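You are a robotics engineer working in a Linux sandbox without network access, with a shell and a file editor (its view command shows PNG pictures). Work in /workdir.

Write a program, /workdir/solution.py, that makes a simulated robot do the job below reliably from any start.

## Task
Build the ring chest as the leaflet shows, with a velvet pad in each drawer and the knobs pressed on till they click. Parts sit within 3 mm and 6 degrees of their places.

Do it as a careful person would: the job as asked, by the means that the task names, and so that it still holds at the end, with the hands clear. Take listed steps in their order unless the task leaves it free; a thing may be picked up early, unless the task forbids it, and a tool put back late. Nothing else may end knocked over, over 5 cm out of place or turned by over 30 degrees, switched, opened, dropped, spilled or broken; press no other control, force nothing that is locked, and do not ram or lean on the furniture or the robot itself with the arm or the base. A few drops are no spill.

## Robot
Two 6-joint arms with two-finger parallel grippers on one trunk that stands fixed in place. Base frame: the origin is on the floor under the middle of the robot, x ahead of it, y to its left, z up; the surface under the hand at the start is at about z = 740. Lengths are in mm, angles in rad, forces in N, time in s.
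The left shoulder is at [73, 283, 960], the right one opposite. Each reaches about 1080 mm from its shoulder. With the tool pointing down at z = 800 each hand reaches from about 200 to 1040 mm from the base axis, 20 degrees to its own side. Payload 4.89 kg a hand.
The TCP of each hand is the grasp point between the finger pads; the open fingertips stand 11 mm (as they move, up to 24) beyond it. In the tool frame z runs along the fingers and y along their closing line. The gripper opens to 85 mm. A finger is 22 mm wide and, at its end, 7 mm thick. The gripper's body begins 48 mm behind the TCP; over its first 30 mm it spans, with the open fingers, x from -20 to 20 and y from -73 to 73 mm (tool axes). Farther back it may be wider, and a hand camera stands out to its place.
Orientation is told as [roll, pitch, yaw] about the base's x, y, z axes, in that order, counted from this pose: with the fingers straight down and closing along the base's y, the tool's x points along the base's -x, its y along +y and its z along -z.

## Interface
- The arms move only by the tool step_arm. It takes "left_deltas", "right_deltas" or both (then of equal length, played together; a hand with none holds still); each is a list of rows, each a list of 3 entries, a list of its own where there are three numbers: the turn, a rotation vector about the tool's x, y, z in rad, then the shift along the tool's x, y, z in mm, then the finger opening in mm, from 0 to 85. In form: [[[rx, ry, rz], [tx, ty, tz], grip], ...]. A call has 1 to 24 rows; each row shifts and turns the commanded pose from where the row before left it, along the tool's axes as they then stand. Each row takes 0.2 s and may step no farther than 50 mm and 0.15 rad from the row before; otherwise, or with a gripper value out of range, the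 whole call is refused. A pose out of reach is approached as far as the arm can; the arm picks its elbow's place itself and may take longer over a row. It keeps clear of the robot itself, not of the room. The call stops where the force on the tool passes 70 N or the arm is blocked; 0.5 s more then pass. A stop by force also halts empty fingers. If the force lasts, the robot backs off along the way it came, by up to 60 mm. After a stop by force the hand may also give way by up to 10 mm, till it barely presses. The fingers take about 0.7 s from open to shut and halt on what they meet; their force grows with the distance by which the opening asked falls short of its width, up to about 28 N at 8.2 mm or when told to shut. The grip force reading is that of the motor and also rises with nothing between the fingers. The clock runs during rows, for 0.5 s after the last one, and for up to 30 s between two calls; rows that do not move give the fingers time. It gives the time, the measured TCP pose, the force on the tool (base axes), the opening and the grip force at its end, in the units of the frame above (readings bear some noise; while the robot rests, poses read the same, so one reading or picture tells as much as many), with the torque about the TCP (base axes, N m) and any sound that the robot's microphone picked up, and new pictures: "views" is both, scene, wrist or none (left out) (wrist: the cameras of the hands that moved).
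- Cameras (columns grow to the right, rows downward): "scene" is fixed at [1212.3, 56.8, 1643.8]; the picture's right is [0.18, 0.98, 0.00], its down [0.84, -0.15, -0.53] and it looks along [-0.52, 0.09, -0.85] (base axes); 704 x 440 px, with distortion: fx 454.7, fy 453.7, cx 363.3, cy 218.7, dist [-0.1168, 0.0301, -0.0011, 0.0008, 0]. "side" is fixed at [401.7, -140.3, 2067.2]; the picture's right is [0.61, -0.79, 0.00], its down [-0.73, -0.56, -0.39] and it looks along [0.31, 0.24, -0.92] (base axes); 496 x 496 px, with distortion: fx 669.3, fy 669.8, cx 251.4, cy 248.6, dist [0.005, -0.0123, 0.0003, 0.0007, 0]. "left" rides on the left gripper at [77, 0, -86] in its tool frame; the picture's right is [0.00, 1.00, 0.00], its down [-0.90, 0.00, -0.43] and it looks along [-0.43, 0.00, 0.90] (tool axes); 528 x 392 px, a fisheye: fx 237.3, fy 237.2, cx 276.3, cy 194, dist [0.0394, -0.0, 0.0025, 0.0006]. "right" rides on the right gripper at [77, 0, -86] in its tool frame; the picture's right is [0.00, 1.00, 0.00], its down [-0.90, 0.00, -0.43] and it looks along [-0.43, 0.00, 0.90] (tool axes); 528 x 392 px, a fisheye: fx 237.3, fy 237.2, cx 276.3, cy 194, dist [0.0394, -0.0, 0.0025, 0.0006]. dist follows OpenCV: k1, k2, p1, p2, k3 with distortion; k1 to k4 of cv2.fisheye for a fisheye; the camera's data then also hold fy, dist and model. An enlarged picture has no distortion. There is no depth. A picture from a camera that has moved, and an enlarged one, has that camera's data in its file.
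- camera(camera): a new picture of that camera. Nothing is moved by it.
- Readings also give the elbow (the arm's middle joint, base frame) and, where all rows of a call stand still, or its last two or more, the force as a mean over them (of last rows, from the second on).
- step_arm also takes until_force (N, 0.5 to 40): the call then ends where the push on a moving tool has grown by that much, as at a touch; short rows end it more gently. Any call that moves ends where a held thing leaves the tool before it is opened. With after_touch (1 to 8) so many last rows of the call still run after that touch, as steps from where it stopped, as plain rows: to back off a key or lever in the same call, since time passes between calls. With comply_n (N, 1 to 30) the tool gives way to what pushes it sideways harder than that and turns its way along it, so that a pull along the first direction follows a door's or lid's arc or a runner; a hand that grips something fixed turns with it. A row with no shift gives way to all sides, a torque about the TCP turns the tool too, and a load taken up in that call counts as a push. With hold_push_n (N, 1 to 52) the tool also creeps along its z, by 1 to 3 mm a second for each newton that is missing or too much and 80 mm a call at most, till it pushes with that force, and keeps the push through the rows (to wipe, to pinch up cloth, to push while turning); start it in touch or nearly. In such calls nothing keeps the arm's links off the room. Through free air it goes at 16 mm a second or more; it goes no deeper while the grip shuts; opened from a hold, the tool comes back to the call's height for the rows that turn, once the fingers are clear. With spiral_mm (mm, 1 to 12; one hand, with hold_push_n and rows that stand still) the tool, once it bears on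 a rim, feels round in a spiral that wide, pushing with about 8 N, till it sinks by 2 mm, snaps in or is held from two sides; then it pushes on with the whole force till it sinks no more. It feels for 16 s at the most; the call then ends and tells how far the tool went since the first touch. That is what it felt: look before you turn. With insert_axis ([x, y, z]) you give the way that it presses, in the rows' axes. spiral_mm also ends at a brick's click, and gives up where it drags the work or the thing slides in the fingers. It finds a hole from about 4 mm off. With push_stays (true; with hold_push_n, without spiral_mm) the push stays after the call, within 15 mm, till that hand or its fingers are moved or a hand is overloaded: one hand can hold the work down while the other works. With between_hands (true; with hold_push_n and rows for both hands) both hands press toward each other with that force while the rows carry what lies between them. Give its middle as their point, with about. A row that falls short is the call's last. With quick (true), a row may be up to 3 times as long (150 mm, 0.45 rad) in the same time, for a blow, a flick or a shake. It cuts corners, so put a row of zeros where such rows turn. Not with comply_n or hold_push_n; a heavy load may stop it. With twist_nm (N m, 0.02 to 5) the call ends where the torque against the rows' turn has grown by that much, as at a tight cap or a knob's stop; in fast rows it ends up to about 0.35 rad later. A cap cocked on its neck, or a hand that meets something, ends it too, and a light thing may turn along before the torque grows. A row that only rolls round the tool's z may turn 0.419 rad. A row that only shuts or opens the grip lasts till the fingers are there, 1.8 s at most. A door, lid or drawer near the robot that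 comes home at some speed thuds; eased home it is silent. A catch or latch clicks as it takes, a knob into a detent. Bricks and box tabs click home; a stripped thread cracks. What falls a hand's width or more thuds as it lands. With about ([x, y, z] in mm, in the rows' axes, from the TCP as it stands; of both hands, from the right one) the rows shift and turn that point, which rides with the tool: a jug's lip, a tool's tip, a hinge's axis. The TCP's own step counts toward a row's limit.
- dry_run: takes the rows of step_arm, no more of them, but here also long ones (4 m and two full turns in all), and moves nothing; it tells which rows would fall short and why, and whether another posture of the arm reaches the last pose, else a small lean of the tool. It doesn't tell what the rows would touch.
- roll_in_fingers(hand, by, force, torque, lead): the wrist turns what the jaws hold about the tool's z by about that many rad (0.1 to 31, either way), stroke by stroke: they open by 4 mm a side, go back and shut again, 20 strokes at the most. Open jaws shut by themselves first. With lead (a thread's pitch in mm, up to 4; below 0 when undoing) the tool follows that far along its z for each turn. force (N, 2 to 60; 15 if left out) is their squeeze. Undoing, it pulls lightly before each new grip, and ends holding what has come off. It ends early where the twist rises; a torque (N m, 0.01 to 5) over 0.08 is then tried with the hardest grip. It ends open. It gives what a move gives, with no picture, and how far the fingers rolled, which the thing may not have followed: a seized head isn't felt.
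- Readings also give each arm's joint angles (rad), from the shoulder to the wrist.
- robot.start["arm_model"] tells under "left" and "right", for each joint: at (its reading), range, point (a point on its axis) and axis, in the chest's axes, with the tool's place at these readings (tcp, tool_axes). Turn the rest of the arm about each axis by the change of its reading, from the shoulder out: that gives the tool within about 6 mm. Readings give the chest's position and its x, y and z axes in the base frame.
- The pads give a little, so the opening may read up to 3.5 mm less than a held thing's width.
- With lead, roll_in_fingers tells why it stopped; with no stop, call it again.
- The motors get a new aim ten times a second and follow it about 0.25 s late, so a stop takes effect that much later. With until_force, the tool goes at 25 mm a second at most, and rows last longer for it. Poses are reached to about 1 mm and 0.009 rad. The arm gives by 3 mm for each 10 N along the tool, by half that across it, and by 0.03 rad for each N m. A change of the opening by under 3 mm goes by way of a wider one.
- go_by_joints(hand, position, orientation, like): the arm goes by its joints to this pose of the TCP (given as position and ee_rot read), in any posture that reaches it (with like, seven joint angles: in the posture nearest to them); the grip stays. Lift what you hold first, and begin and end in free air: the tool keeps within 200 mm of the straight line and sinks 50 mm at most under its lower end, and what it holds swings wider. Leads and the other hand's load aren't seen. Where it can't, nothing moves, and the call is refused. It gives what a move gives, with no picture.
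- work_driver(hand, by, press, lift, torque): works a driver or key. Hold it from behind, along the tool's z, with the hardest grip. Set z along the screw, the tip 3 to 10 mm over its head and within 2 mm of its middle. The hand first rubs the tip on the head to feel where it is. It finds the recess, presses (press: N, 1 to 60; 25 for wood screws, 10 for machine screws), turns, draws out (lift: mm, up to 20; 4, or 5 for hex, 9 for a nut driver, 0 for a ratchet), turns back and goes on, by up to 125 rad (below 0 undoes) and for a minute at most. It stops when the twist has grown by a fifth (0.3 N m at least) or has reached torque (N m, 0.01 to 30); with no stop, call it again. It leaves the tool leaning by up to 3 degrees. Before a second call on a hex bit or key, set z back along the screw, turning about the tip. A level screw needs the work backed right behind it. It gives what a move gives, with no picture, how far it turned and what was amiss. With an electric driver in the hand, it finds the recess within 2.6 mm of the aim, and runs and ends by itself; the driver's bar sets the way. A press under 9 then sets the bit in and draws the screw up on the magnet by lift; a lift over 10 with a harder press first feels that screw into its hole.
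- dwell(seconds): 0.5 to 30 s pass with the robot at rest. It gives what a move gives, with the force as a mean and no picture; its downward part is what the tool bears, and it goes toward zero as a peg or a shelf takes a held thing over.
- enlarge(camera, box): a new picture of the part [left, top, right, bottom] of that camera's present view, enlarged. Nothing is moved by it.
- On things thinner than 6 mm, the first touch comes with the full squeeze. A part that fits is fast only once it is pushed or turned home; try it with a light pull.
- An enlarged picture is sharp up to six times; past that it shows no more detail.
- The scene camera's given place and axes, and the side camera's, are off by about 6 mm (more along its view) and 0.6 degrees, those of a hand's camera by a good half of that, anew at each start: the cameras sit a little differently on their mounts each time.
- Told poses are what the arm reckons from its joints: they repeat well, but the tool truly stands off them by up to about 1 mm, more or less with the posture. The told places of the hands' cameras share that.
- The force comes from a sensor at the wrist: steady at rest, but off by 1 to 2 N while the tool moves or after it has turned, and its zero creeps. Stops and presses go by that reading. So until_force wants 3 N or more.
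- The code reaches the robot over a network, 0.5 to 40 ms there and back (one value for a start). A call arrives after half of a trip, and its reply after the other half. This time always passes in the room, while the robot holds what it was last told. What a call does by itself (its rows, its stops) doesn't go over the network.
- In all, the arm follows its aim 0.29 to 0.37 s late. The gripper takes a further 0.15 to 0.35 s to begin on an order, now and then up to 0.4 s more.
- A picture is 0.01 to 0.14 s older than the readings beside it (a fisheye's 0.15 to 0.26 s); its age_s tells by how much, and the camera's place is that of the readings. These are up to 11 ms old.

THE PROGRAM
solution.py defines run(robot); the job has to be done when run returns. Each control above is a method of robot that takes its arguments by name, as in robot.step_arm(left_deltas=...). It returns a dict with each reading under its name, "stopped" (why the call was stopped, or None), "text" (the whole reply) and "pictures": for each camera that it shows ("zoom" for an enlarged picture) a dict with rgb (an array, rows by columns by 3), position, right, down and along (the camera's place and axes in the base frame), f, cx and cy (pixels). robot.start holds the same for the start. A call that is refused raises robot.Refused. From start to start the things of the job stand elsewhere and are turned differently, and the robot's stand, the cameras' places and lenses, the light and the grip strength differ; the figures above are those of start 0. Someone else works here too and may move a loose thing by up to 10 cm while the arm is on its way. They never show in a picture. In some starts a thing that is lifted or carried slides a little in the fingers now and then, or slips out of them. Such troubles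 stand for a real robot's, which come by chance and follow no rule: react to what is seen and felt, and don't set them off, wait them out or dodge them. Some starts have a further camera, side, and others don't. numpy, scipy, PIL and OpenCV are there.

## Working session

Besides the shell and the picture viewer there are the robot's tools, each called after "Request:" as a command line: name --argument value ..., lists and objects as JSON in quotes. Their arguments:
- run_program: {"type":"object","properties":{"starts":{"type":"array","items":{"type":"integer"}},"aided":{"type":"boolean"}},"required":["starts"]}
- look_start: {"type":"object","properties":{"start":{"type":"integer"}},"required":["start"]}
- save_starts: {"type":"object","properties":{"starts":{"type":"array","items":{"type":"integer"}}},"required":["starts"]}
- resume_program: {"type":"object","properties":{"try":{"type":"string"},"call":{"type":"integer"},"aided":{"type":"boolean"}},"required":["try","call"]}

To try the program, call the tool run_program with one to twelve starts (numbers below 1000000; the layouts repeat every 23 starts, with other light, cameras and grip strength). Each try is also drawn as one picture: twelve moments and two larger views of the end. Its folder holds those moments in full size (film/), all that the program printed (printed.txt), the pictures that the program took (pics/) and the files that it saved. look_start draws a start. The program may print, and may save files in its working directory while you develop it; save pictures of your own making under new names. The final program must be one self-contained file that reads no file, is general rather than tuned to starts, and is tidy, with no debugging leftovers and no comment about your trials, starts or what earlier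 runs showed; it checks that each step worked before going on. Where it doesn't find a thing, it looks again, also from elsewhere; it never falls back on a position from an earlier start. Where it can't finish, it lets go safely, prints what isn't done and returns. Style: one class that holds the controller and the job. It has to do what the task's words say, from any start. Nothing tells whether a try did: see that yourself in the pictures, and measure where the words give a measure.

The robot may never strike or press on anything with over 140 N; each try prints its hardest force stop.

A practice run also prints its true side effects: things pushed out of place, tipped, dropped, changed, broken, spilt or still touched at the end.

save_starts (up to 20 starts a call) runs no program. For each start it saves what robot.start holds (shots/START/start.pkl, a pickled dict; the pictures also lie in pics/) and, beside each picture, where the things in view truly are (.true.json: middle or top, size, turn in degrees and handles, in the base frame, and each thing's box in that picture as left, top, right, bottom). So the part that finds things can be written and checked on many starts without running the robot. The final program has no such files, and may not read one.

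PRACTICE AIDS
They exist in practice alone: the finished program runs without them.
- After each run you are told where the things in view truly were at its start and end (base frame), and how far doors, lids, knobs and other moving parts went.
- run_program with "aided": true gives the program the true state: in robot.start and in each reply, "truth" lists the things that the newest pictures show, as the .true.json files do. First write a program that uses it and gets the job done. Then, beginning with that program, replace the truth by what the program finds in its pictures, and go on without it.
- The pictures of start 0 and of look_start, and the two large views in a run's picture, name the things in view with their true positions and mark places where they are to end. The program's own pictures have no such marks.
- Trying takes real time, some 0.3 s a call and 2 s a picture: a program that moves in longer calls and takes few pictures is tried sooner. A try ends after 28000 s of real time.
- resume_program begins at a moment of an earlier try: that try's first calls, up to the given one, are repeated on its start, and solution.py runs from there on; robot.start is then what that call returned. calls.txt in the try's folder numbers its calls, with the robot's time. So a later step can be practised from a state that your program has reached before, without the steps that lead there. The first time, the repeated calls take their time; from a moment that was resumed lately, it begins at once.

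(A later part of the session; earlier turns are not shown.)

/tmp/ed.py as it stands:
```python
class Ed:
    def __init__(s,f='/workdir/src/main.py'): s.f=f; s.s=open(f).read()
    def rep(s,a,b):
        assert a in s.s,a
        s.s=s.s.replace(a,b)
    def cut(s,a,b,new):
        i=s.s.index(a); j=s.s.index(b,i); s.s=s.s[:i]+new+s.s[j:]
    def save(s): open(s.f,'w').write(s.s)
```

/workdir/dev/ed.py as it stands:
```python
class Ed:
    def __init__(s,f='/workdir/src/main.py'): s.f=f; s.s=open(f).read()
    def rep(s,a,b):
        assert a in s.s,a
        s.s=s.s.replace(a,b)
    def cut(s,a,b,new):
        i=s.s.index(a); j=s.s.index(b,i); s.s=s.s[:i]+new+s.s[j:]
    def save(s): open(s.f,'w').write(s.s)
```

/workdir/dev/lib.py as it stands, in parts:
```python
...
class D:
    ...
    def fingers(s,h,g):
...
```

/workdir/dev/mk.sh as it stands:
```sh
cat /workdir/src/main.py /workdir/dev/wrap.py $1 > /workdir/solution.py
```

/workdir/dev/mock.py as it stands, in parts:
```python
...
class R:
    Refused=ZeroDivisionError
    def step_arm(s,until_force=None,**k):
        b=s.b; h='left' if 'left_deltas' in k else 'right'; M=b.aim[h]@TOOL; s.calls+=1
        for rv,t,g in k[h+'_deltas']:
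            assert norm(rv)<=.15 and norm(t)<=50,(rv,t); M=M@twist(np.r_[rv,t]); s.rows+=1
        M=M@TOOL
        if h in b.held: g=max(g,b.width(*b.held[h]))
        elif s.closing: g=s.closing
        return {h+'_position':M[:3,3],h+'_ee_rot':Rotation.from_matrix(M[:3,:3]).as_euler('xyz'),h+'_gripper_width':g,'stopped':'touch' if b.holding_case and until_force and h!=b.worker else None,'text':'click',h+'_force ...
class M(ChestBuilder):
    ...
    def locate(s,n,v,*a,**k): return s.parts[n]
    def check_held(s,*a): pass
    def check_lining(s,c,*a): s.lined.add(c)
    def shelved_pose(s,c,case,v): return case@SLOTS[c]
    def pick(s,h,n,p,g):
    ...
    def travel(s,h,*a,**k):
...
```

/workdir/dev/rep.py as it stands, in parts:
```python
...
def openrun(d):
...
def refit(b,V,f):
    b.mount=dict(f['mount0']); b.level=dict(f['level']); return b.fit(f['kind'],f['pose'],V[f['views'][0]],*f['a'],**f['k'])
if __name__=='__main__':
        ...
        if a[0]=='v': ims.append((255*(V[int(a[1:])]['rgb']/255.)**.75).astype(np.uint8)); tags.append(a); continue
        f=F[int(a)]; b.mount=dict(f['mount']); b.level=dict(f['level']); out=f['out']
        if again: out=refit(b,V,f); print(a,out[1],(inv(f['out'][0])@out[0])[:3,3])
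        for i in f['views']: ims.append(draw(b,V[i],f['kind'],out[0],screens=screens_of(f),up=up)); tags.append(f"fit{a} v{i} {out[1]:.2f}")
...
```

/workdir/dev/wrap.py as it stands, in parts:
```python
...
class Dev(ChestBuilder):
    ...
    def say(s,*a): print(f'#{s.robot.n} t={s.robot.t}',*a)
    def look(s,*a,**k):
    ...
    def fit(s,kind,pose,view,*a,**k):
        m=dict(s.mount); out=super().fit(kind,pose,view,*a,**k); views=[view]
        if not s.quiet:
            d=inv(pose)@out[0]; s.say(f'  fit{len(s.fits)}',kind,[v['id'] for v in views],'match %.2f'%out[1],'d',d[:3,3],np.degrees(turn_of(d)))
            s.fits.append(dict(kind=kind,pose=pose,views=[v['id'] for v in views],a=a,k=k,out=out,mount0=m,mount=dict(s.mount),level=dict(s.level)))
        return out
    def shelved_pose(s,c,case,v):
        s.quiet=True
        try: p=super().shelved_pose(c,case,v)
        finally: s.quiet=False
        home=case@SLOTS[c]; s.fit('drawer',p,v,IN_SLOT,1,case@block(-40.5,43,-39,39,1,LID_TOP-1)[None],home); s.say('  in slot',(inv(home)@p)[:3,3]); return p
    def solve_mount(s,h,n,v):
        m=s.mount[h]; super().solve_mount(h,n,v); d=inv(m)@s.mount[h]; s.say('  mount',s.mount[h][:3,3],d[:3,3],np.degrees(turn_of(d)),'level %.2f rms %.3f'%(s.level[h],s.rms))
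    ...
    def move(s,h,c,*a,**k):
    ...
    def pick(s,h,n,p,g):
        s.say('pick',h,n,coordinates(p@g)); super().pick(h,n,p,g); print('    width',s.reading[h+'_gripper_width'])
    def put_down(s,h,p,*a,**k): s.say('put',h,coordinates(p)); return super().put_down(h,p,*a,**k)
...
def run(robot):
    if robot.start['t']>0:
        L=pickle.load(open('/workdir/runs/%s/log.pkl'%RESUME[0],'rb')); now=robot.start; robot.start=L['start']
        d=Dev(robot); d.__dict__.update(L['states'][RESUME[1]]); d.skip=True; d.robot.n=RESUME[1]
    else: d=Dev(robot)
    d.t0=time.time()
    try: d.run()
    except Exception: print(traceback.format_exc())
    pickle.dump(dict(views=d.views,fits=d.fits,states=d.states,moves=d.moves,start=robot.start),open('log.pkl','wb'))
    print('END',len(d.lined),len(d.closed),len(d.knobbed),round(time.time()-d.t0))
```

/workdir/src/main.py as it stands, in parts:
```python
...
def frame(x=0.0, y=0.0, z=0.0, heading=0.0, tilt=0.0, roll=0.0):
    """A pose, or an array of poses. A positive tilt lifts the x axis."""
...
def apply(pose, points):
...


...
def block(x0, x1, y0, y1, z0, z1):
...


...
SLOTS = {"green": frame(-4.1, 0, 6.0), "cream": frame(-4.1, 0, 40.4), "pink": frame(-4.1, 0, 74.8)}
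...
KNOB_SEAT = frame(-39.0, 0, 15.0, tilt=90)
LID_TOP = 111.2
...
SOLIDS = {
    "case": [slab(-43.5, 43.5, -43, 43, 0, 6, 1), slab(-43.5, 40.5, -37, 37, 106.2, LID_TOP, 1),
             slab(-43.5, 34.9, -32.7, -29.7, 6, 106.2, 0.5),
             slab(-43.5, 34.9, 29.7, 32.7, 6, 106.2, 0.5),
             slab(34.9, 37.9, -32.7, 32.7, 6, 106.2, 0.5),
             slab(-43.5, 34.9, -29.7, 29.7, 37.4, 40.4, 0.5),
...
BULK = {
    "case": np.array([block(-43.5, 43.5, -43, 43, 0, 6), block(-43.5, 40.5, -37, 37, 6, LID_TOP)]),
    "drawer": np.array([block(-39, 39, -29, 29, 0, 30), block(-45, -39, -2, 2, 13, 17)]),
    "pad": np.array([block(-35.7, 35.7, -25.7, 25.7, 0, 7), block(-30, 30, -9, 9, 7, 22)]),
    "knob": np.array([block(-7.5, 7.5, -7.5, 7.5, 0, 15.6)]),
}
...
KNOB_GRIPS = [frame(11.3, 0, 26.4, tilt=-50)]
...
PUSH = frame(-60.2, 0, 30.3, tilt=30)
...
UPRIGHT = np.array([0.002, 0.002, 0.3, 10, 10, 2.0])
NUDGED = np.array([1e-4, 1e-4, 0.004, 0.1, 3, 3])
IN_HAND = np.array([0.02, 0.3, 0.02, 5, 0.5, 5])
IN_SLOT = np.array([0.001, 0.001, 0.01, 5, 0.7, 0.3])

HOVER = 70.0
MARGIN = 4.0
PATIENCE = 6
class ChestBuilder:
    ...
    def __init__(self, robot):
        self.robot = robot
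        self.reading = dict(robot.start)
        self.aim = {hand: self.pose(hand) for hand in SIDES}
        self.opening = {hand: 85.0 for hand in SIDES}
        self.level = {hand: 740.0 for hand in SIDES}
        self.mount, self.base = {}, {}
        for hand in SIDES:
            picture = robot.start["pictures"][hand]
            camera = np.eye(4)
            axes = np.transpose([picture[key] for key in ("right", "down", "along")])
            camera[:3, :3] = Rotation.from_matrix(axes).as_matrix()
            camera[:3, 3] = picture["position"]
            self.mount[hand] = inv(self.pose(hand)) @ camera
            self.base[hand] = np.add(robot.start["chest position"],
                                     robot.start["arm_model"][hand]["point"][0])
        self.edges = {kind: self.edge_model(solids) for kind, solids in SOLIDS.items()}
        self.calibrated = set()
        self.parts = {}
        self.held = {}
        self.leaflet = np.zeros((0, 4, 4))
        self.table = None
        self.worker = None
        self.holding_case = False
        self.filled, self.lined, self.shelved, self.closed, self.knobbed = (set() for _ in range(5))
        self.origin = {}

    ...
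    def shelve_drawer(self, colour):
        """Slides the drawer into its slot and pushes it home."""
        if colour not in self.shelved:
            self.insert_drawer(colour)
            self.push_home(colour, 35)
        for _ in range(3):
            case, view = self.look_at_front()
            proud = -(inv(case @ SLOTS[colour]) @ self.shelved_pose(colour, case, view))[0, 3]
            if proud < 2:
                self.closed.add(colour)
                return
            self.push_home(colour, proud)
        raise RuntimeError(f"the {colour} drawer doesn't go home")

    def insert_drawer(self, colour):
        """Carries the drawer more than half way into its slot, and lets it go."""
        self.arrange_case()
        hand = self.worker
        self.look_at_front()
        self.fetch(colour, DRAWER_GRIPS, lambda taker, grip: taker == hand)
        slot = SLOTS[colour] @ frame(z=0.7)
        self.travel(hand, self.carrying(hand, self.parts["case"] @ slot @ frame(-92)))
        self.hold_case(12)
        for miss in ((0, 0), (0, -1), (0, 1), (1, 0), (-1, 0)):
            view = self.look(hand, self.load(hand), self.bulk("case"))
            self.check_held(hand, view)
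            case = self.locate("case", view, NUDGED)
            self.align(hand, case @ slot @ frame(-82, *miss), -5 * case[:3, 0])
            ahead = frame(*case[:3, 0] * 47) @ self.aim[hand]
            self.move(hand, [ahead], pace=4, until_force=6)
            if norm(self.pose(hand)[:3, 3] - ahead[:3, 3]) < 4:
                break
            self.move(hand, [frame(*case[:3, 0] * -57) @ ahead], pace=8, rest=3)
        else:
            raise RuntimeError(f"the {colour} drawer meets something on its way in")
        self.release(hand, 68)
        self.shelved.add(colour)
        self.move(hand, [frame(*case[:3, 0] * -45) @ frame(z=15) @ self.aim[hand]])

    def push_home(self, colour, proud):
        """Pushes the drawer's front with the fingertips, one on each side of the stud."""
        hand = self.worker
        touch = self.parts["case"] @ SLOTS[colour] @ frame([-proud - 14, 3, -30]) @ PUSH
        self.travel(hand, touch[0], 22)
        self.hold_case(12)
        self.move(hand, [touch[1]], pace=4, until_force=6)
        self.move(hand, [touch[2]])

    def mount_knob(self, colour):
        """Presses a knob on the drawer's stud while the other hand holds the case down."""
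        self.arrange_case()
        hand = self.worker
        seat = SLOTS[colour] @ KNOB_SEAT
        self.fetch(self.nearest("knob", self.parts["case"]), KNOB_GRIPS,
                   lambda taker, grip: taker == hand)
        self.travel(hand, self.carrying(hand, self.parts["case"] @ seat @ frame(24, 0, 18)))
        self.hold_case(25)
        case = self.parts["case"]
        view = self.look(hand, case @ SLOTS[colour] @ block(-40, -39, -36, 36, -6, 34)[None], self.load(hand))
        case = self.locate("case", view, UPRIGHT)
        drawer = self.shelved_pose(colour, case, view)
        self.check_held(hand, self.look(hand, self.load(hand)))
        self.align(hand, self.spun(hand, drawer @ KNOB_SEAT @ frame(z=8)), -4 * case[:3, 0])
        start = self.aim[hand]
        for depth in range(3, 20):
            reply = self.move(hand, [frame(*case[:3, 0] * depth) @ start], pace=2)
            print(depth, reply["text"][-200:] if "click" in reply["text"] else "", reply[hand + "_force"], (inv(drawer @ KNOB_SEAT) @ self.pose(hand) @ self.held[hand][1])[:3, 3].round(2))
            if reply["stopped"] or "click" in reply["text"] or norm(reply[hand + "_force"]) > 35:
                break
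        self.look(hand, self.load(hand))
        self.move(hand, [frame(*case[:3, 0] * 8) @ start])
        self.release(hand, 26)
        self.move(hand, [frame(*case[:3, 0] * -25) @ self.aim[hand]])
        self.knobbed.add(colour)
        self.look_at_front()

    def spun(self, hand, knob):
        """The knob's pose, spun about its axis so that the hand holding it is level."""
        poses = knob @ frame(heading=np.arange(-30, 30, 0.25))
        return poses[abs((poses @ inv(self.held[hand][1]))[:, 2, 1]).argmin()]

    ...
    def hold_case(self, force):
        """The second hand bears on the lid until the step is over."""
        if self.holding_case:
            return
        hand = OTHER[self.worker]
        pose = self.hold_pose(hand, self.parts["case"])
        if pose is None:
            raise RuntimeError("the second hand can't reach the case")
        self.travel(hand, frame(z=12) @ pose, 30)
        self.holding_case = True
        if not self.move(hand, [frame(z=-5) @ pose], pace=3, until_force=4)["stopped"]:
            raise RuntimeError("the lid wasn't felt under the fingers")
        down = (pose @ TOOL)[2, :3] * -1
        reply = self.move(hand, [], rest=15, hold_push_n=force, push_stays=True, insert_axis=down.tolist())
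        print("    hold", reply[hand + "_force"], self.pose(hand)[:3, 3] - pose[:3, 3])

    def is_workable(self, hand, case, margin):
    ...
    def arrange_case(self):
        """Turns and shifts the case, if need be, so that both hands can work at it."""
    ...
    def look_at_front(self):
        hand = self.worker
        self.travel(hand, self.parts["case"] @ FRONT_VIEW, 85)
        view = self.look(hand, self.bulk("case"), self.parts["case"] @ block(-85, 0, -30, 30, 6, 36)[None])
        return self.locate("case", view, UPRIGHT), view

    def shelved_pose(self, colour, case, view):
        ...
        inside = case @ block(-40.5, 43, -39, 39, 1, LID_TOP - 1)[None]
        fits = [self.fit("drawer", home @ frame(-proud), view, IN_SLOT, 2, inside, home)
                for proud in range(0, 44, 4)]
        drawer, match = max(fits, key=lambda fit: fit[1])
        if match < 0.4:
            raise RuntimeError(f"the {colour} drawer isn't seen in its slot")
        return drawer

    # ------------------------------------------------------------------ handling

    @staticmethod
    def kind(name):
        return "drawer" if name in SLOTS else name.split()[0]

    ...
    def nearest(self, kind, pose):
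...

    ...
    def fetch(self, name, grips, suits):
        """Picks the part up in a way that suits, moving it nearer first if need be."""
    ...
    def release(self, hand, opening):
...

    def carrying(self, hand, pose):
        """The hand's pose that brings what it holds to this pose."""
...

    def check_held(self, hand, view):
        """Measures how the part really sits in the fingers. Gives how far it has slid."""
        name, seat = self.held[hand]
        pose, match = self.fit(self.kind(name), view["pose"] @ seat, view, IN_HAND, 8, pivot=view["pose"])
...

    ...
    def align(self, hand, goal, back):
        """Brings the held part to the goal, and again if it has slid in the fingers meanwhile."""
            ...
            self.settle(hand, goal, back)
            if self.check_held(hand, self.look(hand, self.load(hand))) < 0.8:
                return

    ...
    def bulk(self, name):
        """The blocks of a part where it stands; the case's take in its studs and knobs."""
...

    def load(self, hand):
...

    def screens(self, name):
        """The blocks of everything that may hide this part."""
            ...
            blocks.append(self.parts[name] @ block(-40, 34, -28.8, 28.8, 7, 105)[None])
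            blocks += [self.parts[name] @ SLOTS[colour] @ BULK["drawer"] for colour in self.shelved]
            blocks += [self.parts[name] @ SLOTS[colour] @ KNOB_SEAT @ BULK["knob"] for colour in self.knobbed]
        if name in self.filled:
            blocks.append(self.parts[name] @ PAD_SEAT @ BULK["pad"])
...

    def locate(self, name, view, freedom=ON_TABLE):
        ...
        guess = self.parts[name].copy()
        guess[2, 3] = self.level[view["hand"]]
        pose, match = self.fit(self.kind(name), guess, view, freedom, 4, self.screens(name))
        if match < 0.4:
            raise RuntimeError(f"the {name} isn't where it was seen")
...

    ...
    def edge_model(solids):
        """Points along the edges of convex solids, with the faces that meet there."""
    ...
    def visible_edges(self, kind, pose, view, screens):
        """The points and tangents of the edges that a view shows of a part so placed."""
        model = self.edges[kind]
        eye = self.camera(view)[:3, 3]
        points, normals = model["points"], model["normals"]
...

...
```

View /workdir/v/a.png

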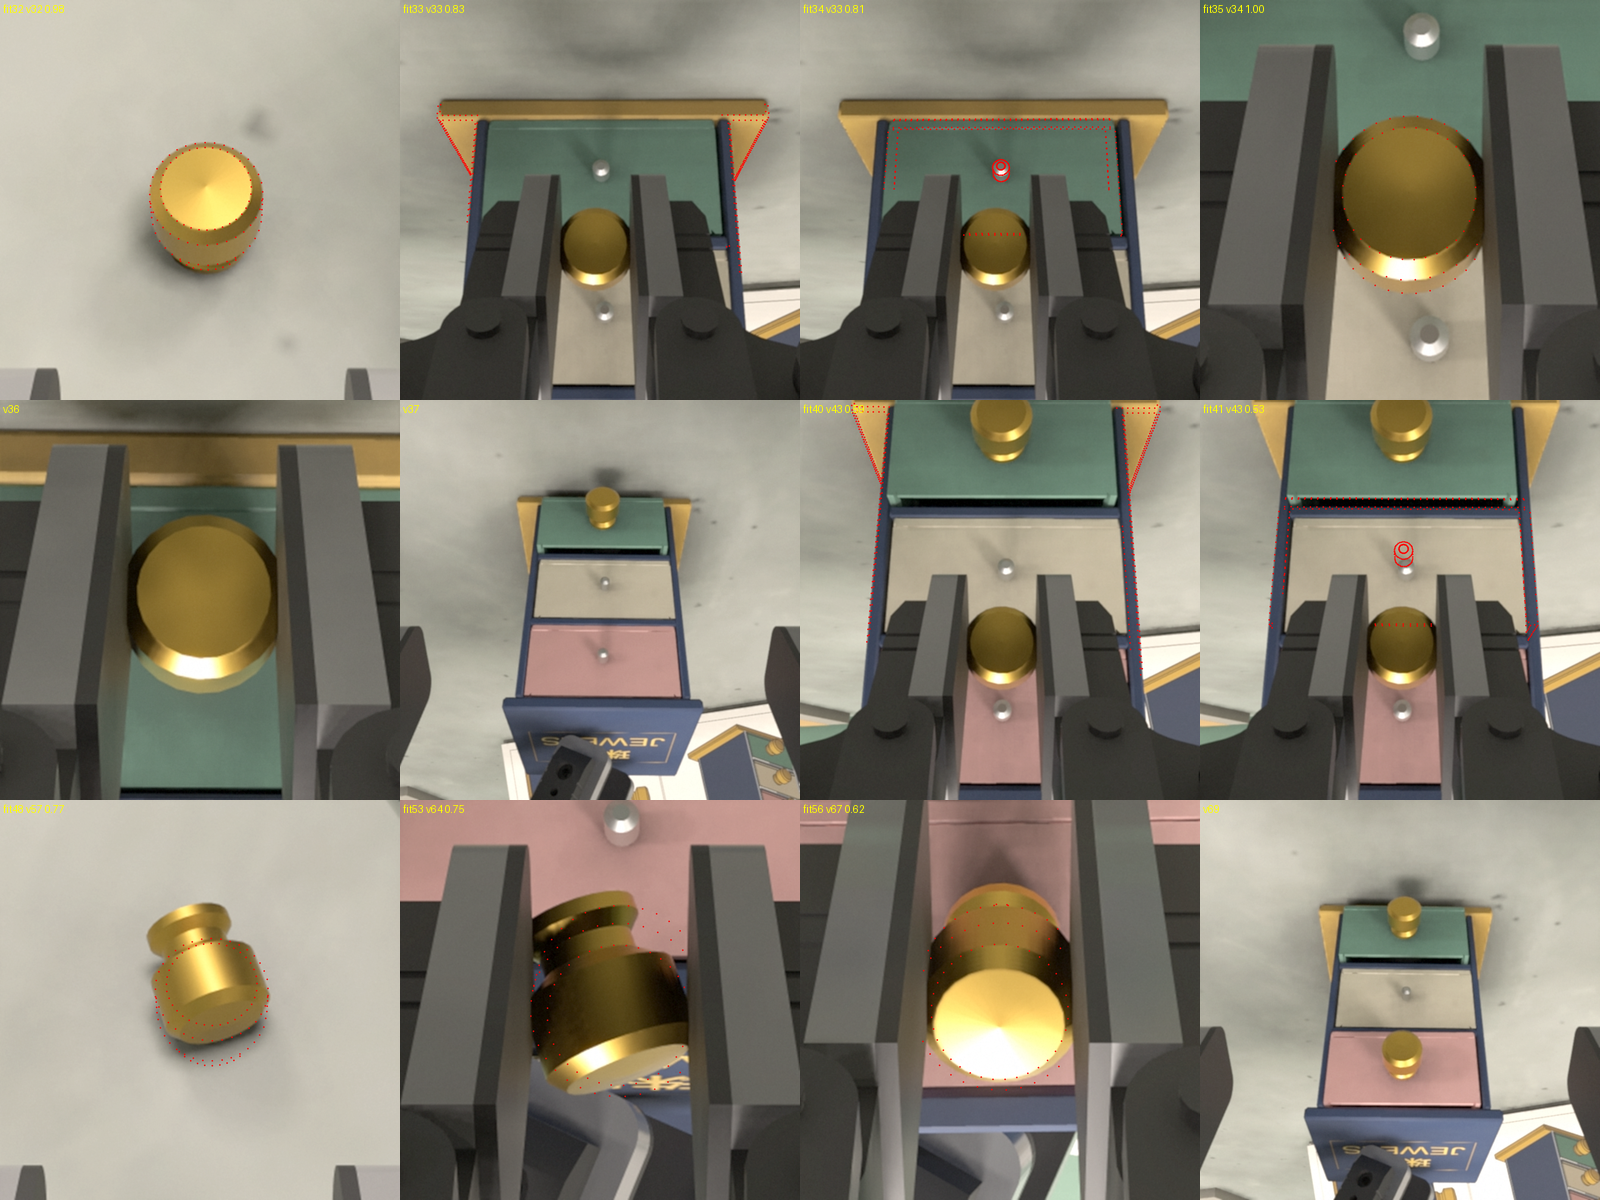

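```bash
cd /workdir && cat > /tmp/e.py <<'E'
import sys; sys.path.insert(0,'dev')
from ed import Ed
e=Ed()
e.cut('''    def mount_knob(''','''    def spun(''','''    def mount_knob(self, colour):
        """Presses a knob on the drawer's stud while the other hand holds the case down."""
        self.arrange_case()
        hand = self.worker
        self.close_drawer(colour)
        self.fetch(self.nearest("knob", self.parts["case"]), KNOB_GRIPS, lambda taker, grip: taker == hand)
        seat = SLOTS[colour] @ KNOB_SEAT
        self.travel(hand, self.carrying(hand, self.parts["case"] @ seat @ frame(24, 0, 18)))
        self.hold_case(20)
        for miss in MISSES:
            view = self.look(hand, self.bulk("case"))
            case = self.locate("case", view, PRESSED)
            home = case @ SLOTS[colour]
            drawer, match = self.fit(colour, home, view, IN_SLOT / 4, 1, self.insides(), home)
            if match < 0.4:
                raise RuntimeError(f"the stud of the {colour} drawer isn't seen")
            self.check_held(hand)
            self.align(hand, self.spun(hand, drawer @ KNOB_SEAT @ frame(*miss, 9)), -4 * case[:3, 0])
            pressed = frame(*case[:3, 0] * 14) @ self.aim[hand]
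            if "snap" in self.move(hand, [pressed], pace=2, until_force=9)["text"]:
                break
            self.move(hand, [frame(*case[:3, 0] * -23) @ pressed], pace=6)
            self.travel(hand, self.carrying(hand, case @ seat @ frame(24, 0, 18)))
        else:
            raise RuntimeError(f"the knob doesn't click on the {colour} drawer")
        self.release(hand, 26)
        self.move(hand, [frame(*case[:3, 0] * -25) @ self.aim[hand]], pace=10)
        self.knobbed.add(colour)
        self.close_drawer(colour)

''')
e.cut('''        if colour not in self.shelved:
            self.insert_drawer''','''    def insert_drawer(''','''        if colour not in self.shelved:
            self.insert_drawer(colour)
            self.push_home(colour, 35)
        self.close_drawer(colour)

    def close_drawer(self, colour):
        """Looks whether the drawer is home, and pushes it there if it isn't."""
        for _ in range(3):
            proud = self.standing_out(colour, self.look_at_front())
            if proud < 1.5:
                self.closed.add(colour)
                return
            self.closed.discard(colour)
            self.push_home(colour, proud)
        raise RuntimeError(f"the {colour} drawer doesn't go home")

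''')
e.rep("for miss in ((0, 0), (0, -1), (0, 1), (1, 0), (-1, 0)):","for miss in MISSES:")
e.rep("HOVER = 70.0","MISSES = (0, 0), (0, 0), (0, -1), (0, 1), (1, 0), (-1, 0)\nHOVER = 70.0")
e.rep('''        return self.locate("case", view, UPRIGHT), view
''','''        self.locate("case", view, UPRIGHT)
        return view
''')
e.cut('''    def shelved_pose(''','''    # ------------------------------------------------------------------ handling''','''    def insides(self):
        return self.parts["case"] @ block(-41.5, 43, -39, 39, 1, LID_TOP - 1)[None]

    def standing_out(self, colour, view):
        """How far a drawer stands out of its slot."""
        home = self.parts["case"] @ SLOTS[colour]
        fits = [self.fit(colour, home @ frame(-proud), view, IN_SLOT, 2, self.insides(), home)
                for proud in range(0, 44, 4)]
        drawer, match = max(fits, key=lambda fit: fit[1])
        if match < 0.4:
            raise RuntimeError(f"the {colour} drawer isn't seen in its slot")
        return -(inv(home) @ drawer)[0, 3]

''')
e.rep("IN_HAND = ","PRESSED = np.array([0.002, 0.002, 0.01, 0.5, 3, 1])\nIN_HAND = ")
e.rep('''        self.edges = {kind: self.edge_model(solids) for kind, solids in SOLIDS.items()}
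''','''        self.edges = {}
''')
e.rep('''        model = self.edges[kind]
''','''        solids = self.solids(kind)
        key = np.vstack(solids).tobytes()
        if key not in self.edges:
            self.edges[key] = self.edge_model(solids)
        model = self.edges[key]
''')
e.rep('''    def screens(self, name):''','''    def solids(self, name):
        """The convex pieces of a part, with what has been fitted to its front."""
        pieces = list(SOLIDS[self.kind(name)])
        if name in self.knobbed:
            pieces += [apply(KNOB_SEAT, piece) for piece in SOLIDS["knob"]]
        if name == "case":
            pieces += [apply(SLOTS[colour], piece) for colour in SLOTS if colour in self.closed
                       for piece in self.solids(colour)]
        return pieces

    def screens(self, name):''')
e.cut('''            blocks += [self.parts[name] @ SLOTS[colour] @ BULK["drawer"]''','''        if name in self.filled''','''            blocks += [self.parts[name] @ SLOTS[colour] @ block(-45, 0, -29, 29, 0, 30)[None]
                       for colour in self.shelved - self.closed]
''')
e.rep('''        guess[2, 3] = self.level[view["hand"]]
        pose, match = self.fit(self.kind(name), guess, view, freedom, 4, self.screens(name))
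''','''        guess[2, 3] = self.level[view["hand"]] - SINK * self.holding_case * (name == "case")
        if self.kind(name) == "knob":
            freedom = freedom * [1, 1, 1e-5, 1, 1, 1]
        pose, match = self.fit(name, guess, view, freedom, 4, self.screens(name))
''')
e.rep("MARGIN = 4.0","SINK = 0.08\nMARGIN = 4.0")
e.rep("        self.holding_case = True\n","        self.holding_case = force\n")
e.rep('''    def check_held(self, hand, view):
        """Measures how the part really sits in the fingers. Gives how far it has slid."""
''','''    def check_held(self, hand, view=None):
        """Measures how the part really sits in the fingers. Gives how far it has slid."""
        view = view or self.look(hand, self.load(hand))
''')
e.rep("self.check_held(hand, self.look(hand, self.load(hand))) < 0.8","self.check_held(hand) < 0.8")
e.rep('''        self.move(hand, [touch[1]], pace=4''','''        self.move(hand, [touch[1]], pace=4''')
e.rep('''        touch = self.parts["case"] @ SLOTS[colour] @ frame([-proud - 14, 3, -30]) @ PUSH
        self.travel(hand, touch[0], 22)
''','''        touch = self.parts["case"] @ SLOTS[colour] @ frame([-proud - 24, 3, -30]) @ PUSH
        self.travel(hand, touch[0], 26)
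''')
e.rep('''        print("    hold", reply[hand + "_force"], self.pose(hand)[:3, 3] - pose[:3, 3])
''','')
e.rep("reply = self.move(hand, [], rest=15","self.move(hand, [], rest=15")
e.rep("self.move(hand, [frame(*case[:3, 0] * -45) @ frame(z=15)","self.move(hand, [frame(*case[:3, 0] * -50) @ frame(z=15)")
e.save()
w=Ed('dev/wrap.py')
w.cut("    def shelved_pose(","    def solve_mount","""    def standing_out(s,c,v):
        s.quiet=True
        try: p=super().standing_out(c,v)
        finally: s.quiet=False
        home=s.parts['case']@SLOTS[c]; s.fit(c,home@frame(-p),v,IN_SLOT,1,s.insides(),home); s.say('  proud %.1f'%p); return p
""")
w.rep("mount0=m,","mount0=m,closed=set(s.closed),knobbed=set(s.knobbed),")
w.rep("super().pick(h,n,p,g); print('    width',s.reading[h+'_gripper_width'])","super().pick(h,n,p,g); s.say('    lifted, width',s.reading[h+'_gripper_width'])")
w.rep("    print('END'","    print('.'*1500)\n    print('END'")
w.rep("print('.'*1500)","print(' '*3000)")
w.save()
r=Ed('dev/rep.py')
r.rep("b.mount=dict(f['mount0']);","b.closed=f.get('closed',set()); b.knobbed=f.get('knobbed',set()); b.mount=dict(f['mount0']);")
r.rep("out=f['out']\n","out=f['out']; b.closed=f.get('closed',set()); b.knobbed=f.get('knobbed',set())\n")
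r.save()
m=Ed('dev/mock.py')
m.rep("def shelved_pose(s,c,case,v): return case@SLOTS[c]","def standing_out(s,c,v): return 0\n    def fit(s,k,p,*a): return p,1")
m.rep("def check_held(s,*a): pass","def check_held(s,*a): return 0")
m.rep("'text':'click'","'text':'snap'")
m.rep("until_force=None,**k","until_force=None,hold_push_n=0,push_stays=0,insert_axis=0,**k")
m.save()
E
python3 /tmp/e.py && sh dev/mk.sh && python3 dev/mock.py 8 1 0 2 3 && cat > /tmp/t.py <<'E'
import sys,time; sys.path[:0]=['src','dev']
from rep import *
b,V,F=openrun('018*'); b.closed=set(SLOTS); b.shelved=set(SLOTS)
for i,kn in ((33,[]),(40,['green']),(51,['green'])):
    f=F[i]; b.mount=f['mount']; b.level=f['level']; b.knobbed=set(kn); b.parts={'case':f['pose']}; v=V[f['views'][0]]; g=f['pose']@frame(z=-2); t=time.time()
    o=b.fit('case',g,v,PRESSED,4,np.concatenate([f['a'][2][:1],b.screens('case')])); print(o[1],(inv(f['pose'])@o[0])[:3,3],time.time()-t)
E
python3 /tmp/t.py
```

```text
8 3s 163c 1676r  pL^120 gL pL^30 cL pL^30 pL kL kL kL
1 3s 170c 1699r  pL^30 cL->[900.  40. -45.] gL pL^30 cL pL^30 pL kL kL kL
0 5s 192c 1861r  pL^30 cL->[780. 160. -30.] gL^19 pL^120 cL pR->[920. -90. -45.] pL^120 pL kR->[830.  90. -90.] kL^128 kL^94 kL
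2 6s 196c 1927r  pL^30 cL->[720.   0. -75.]^60 gL pL^30 cL pR->[ 710. -240.  101.] pL^120 pL kL kL kR->[ 950.  -90. -126.] kL
3 3s 181c 1785r  pL^30 cL->[800. 180. -30.] gL pR->[920. -60.   2.] pL^120 cL pL^120 pL kL kL kL
0.6743589743589744 [-0.97  0.58  0.02] 0.6776316165924072
0.4292168674698795 [-0.33  0.79 -3.41] 0.8092336654663086
0.6762589928057554 [ 0.22  0.66 -1.83] 0.627335786819458
```

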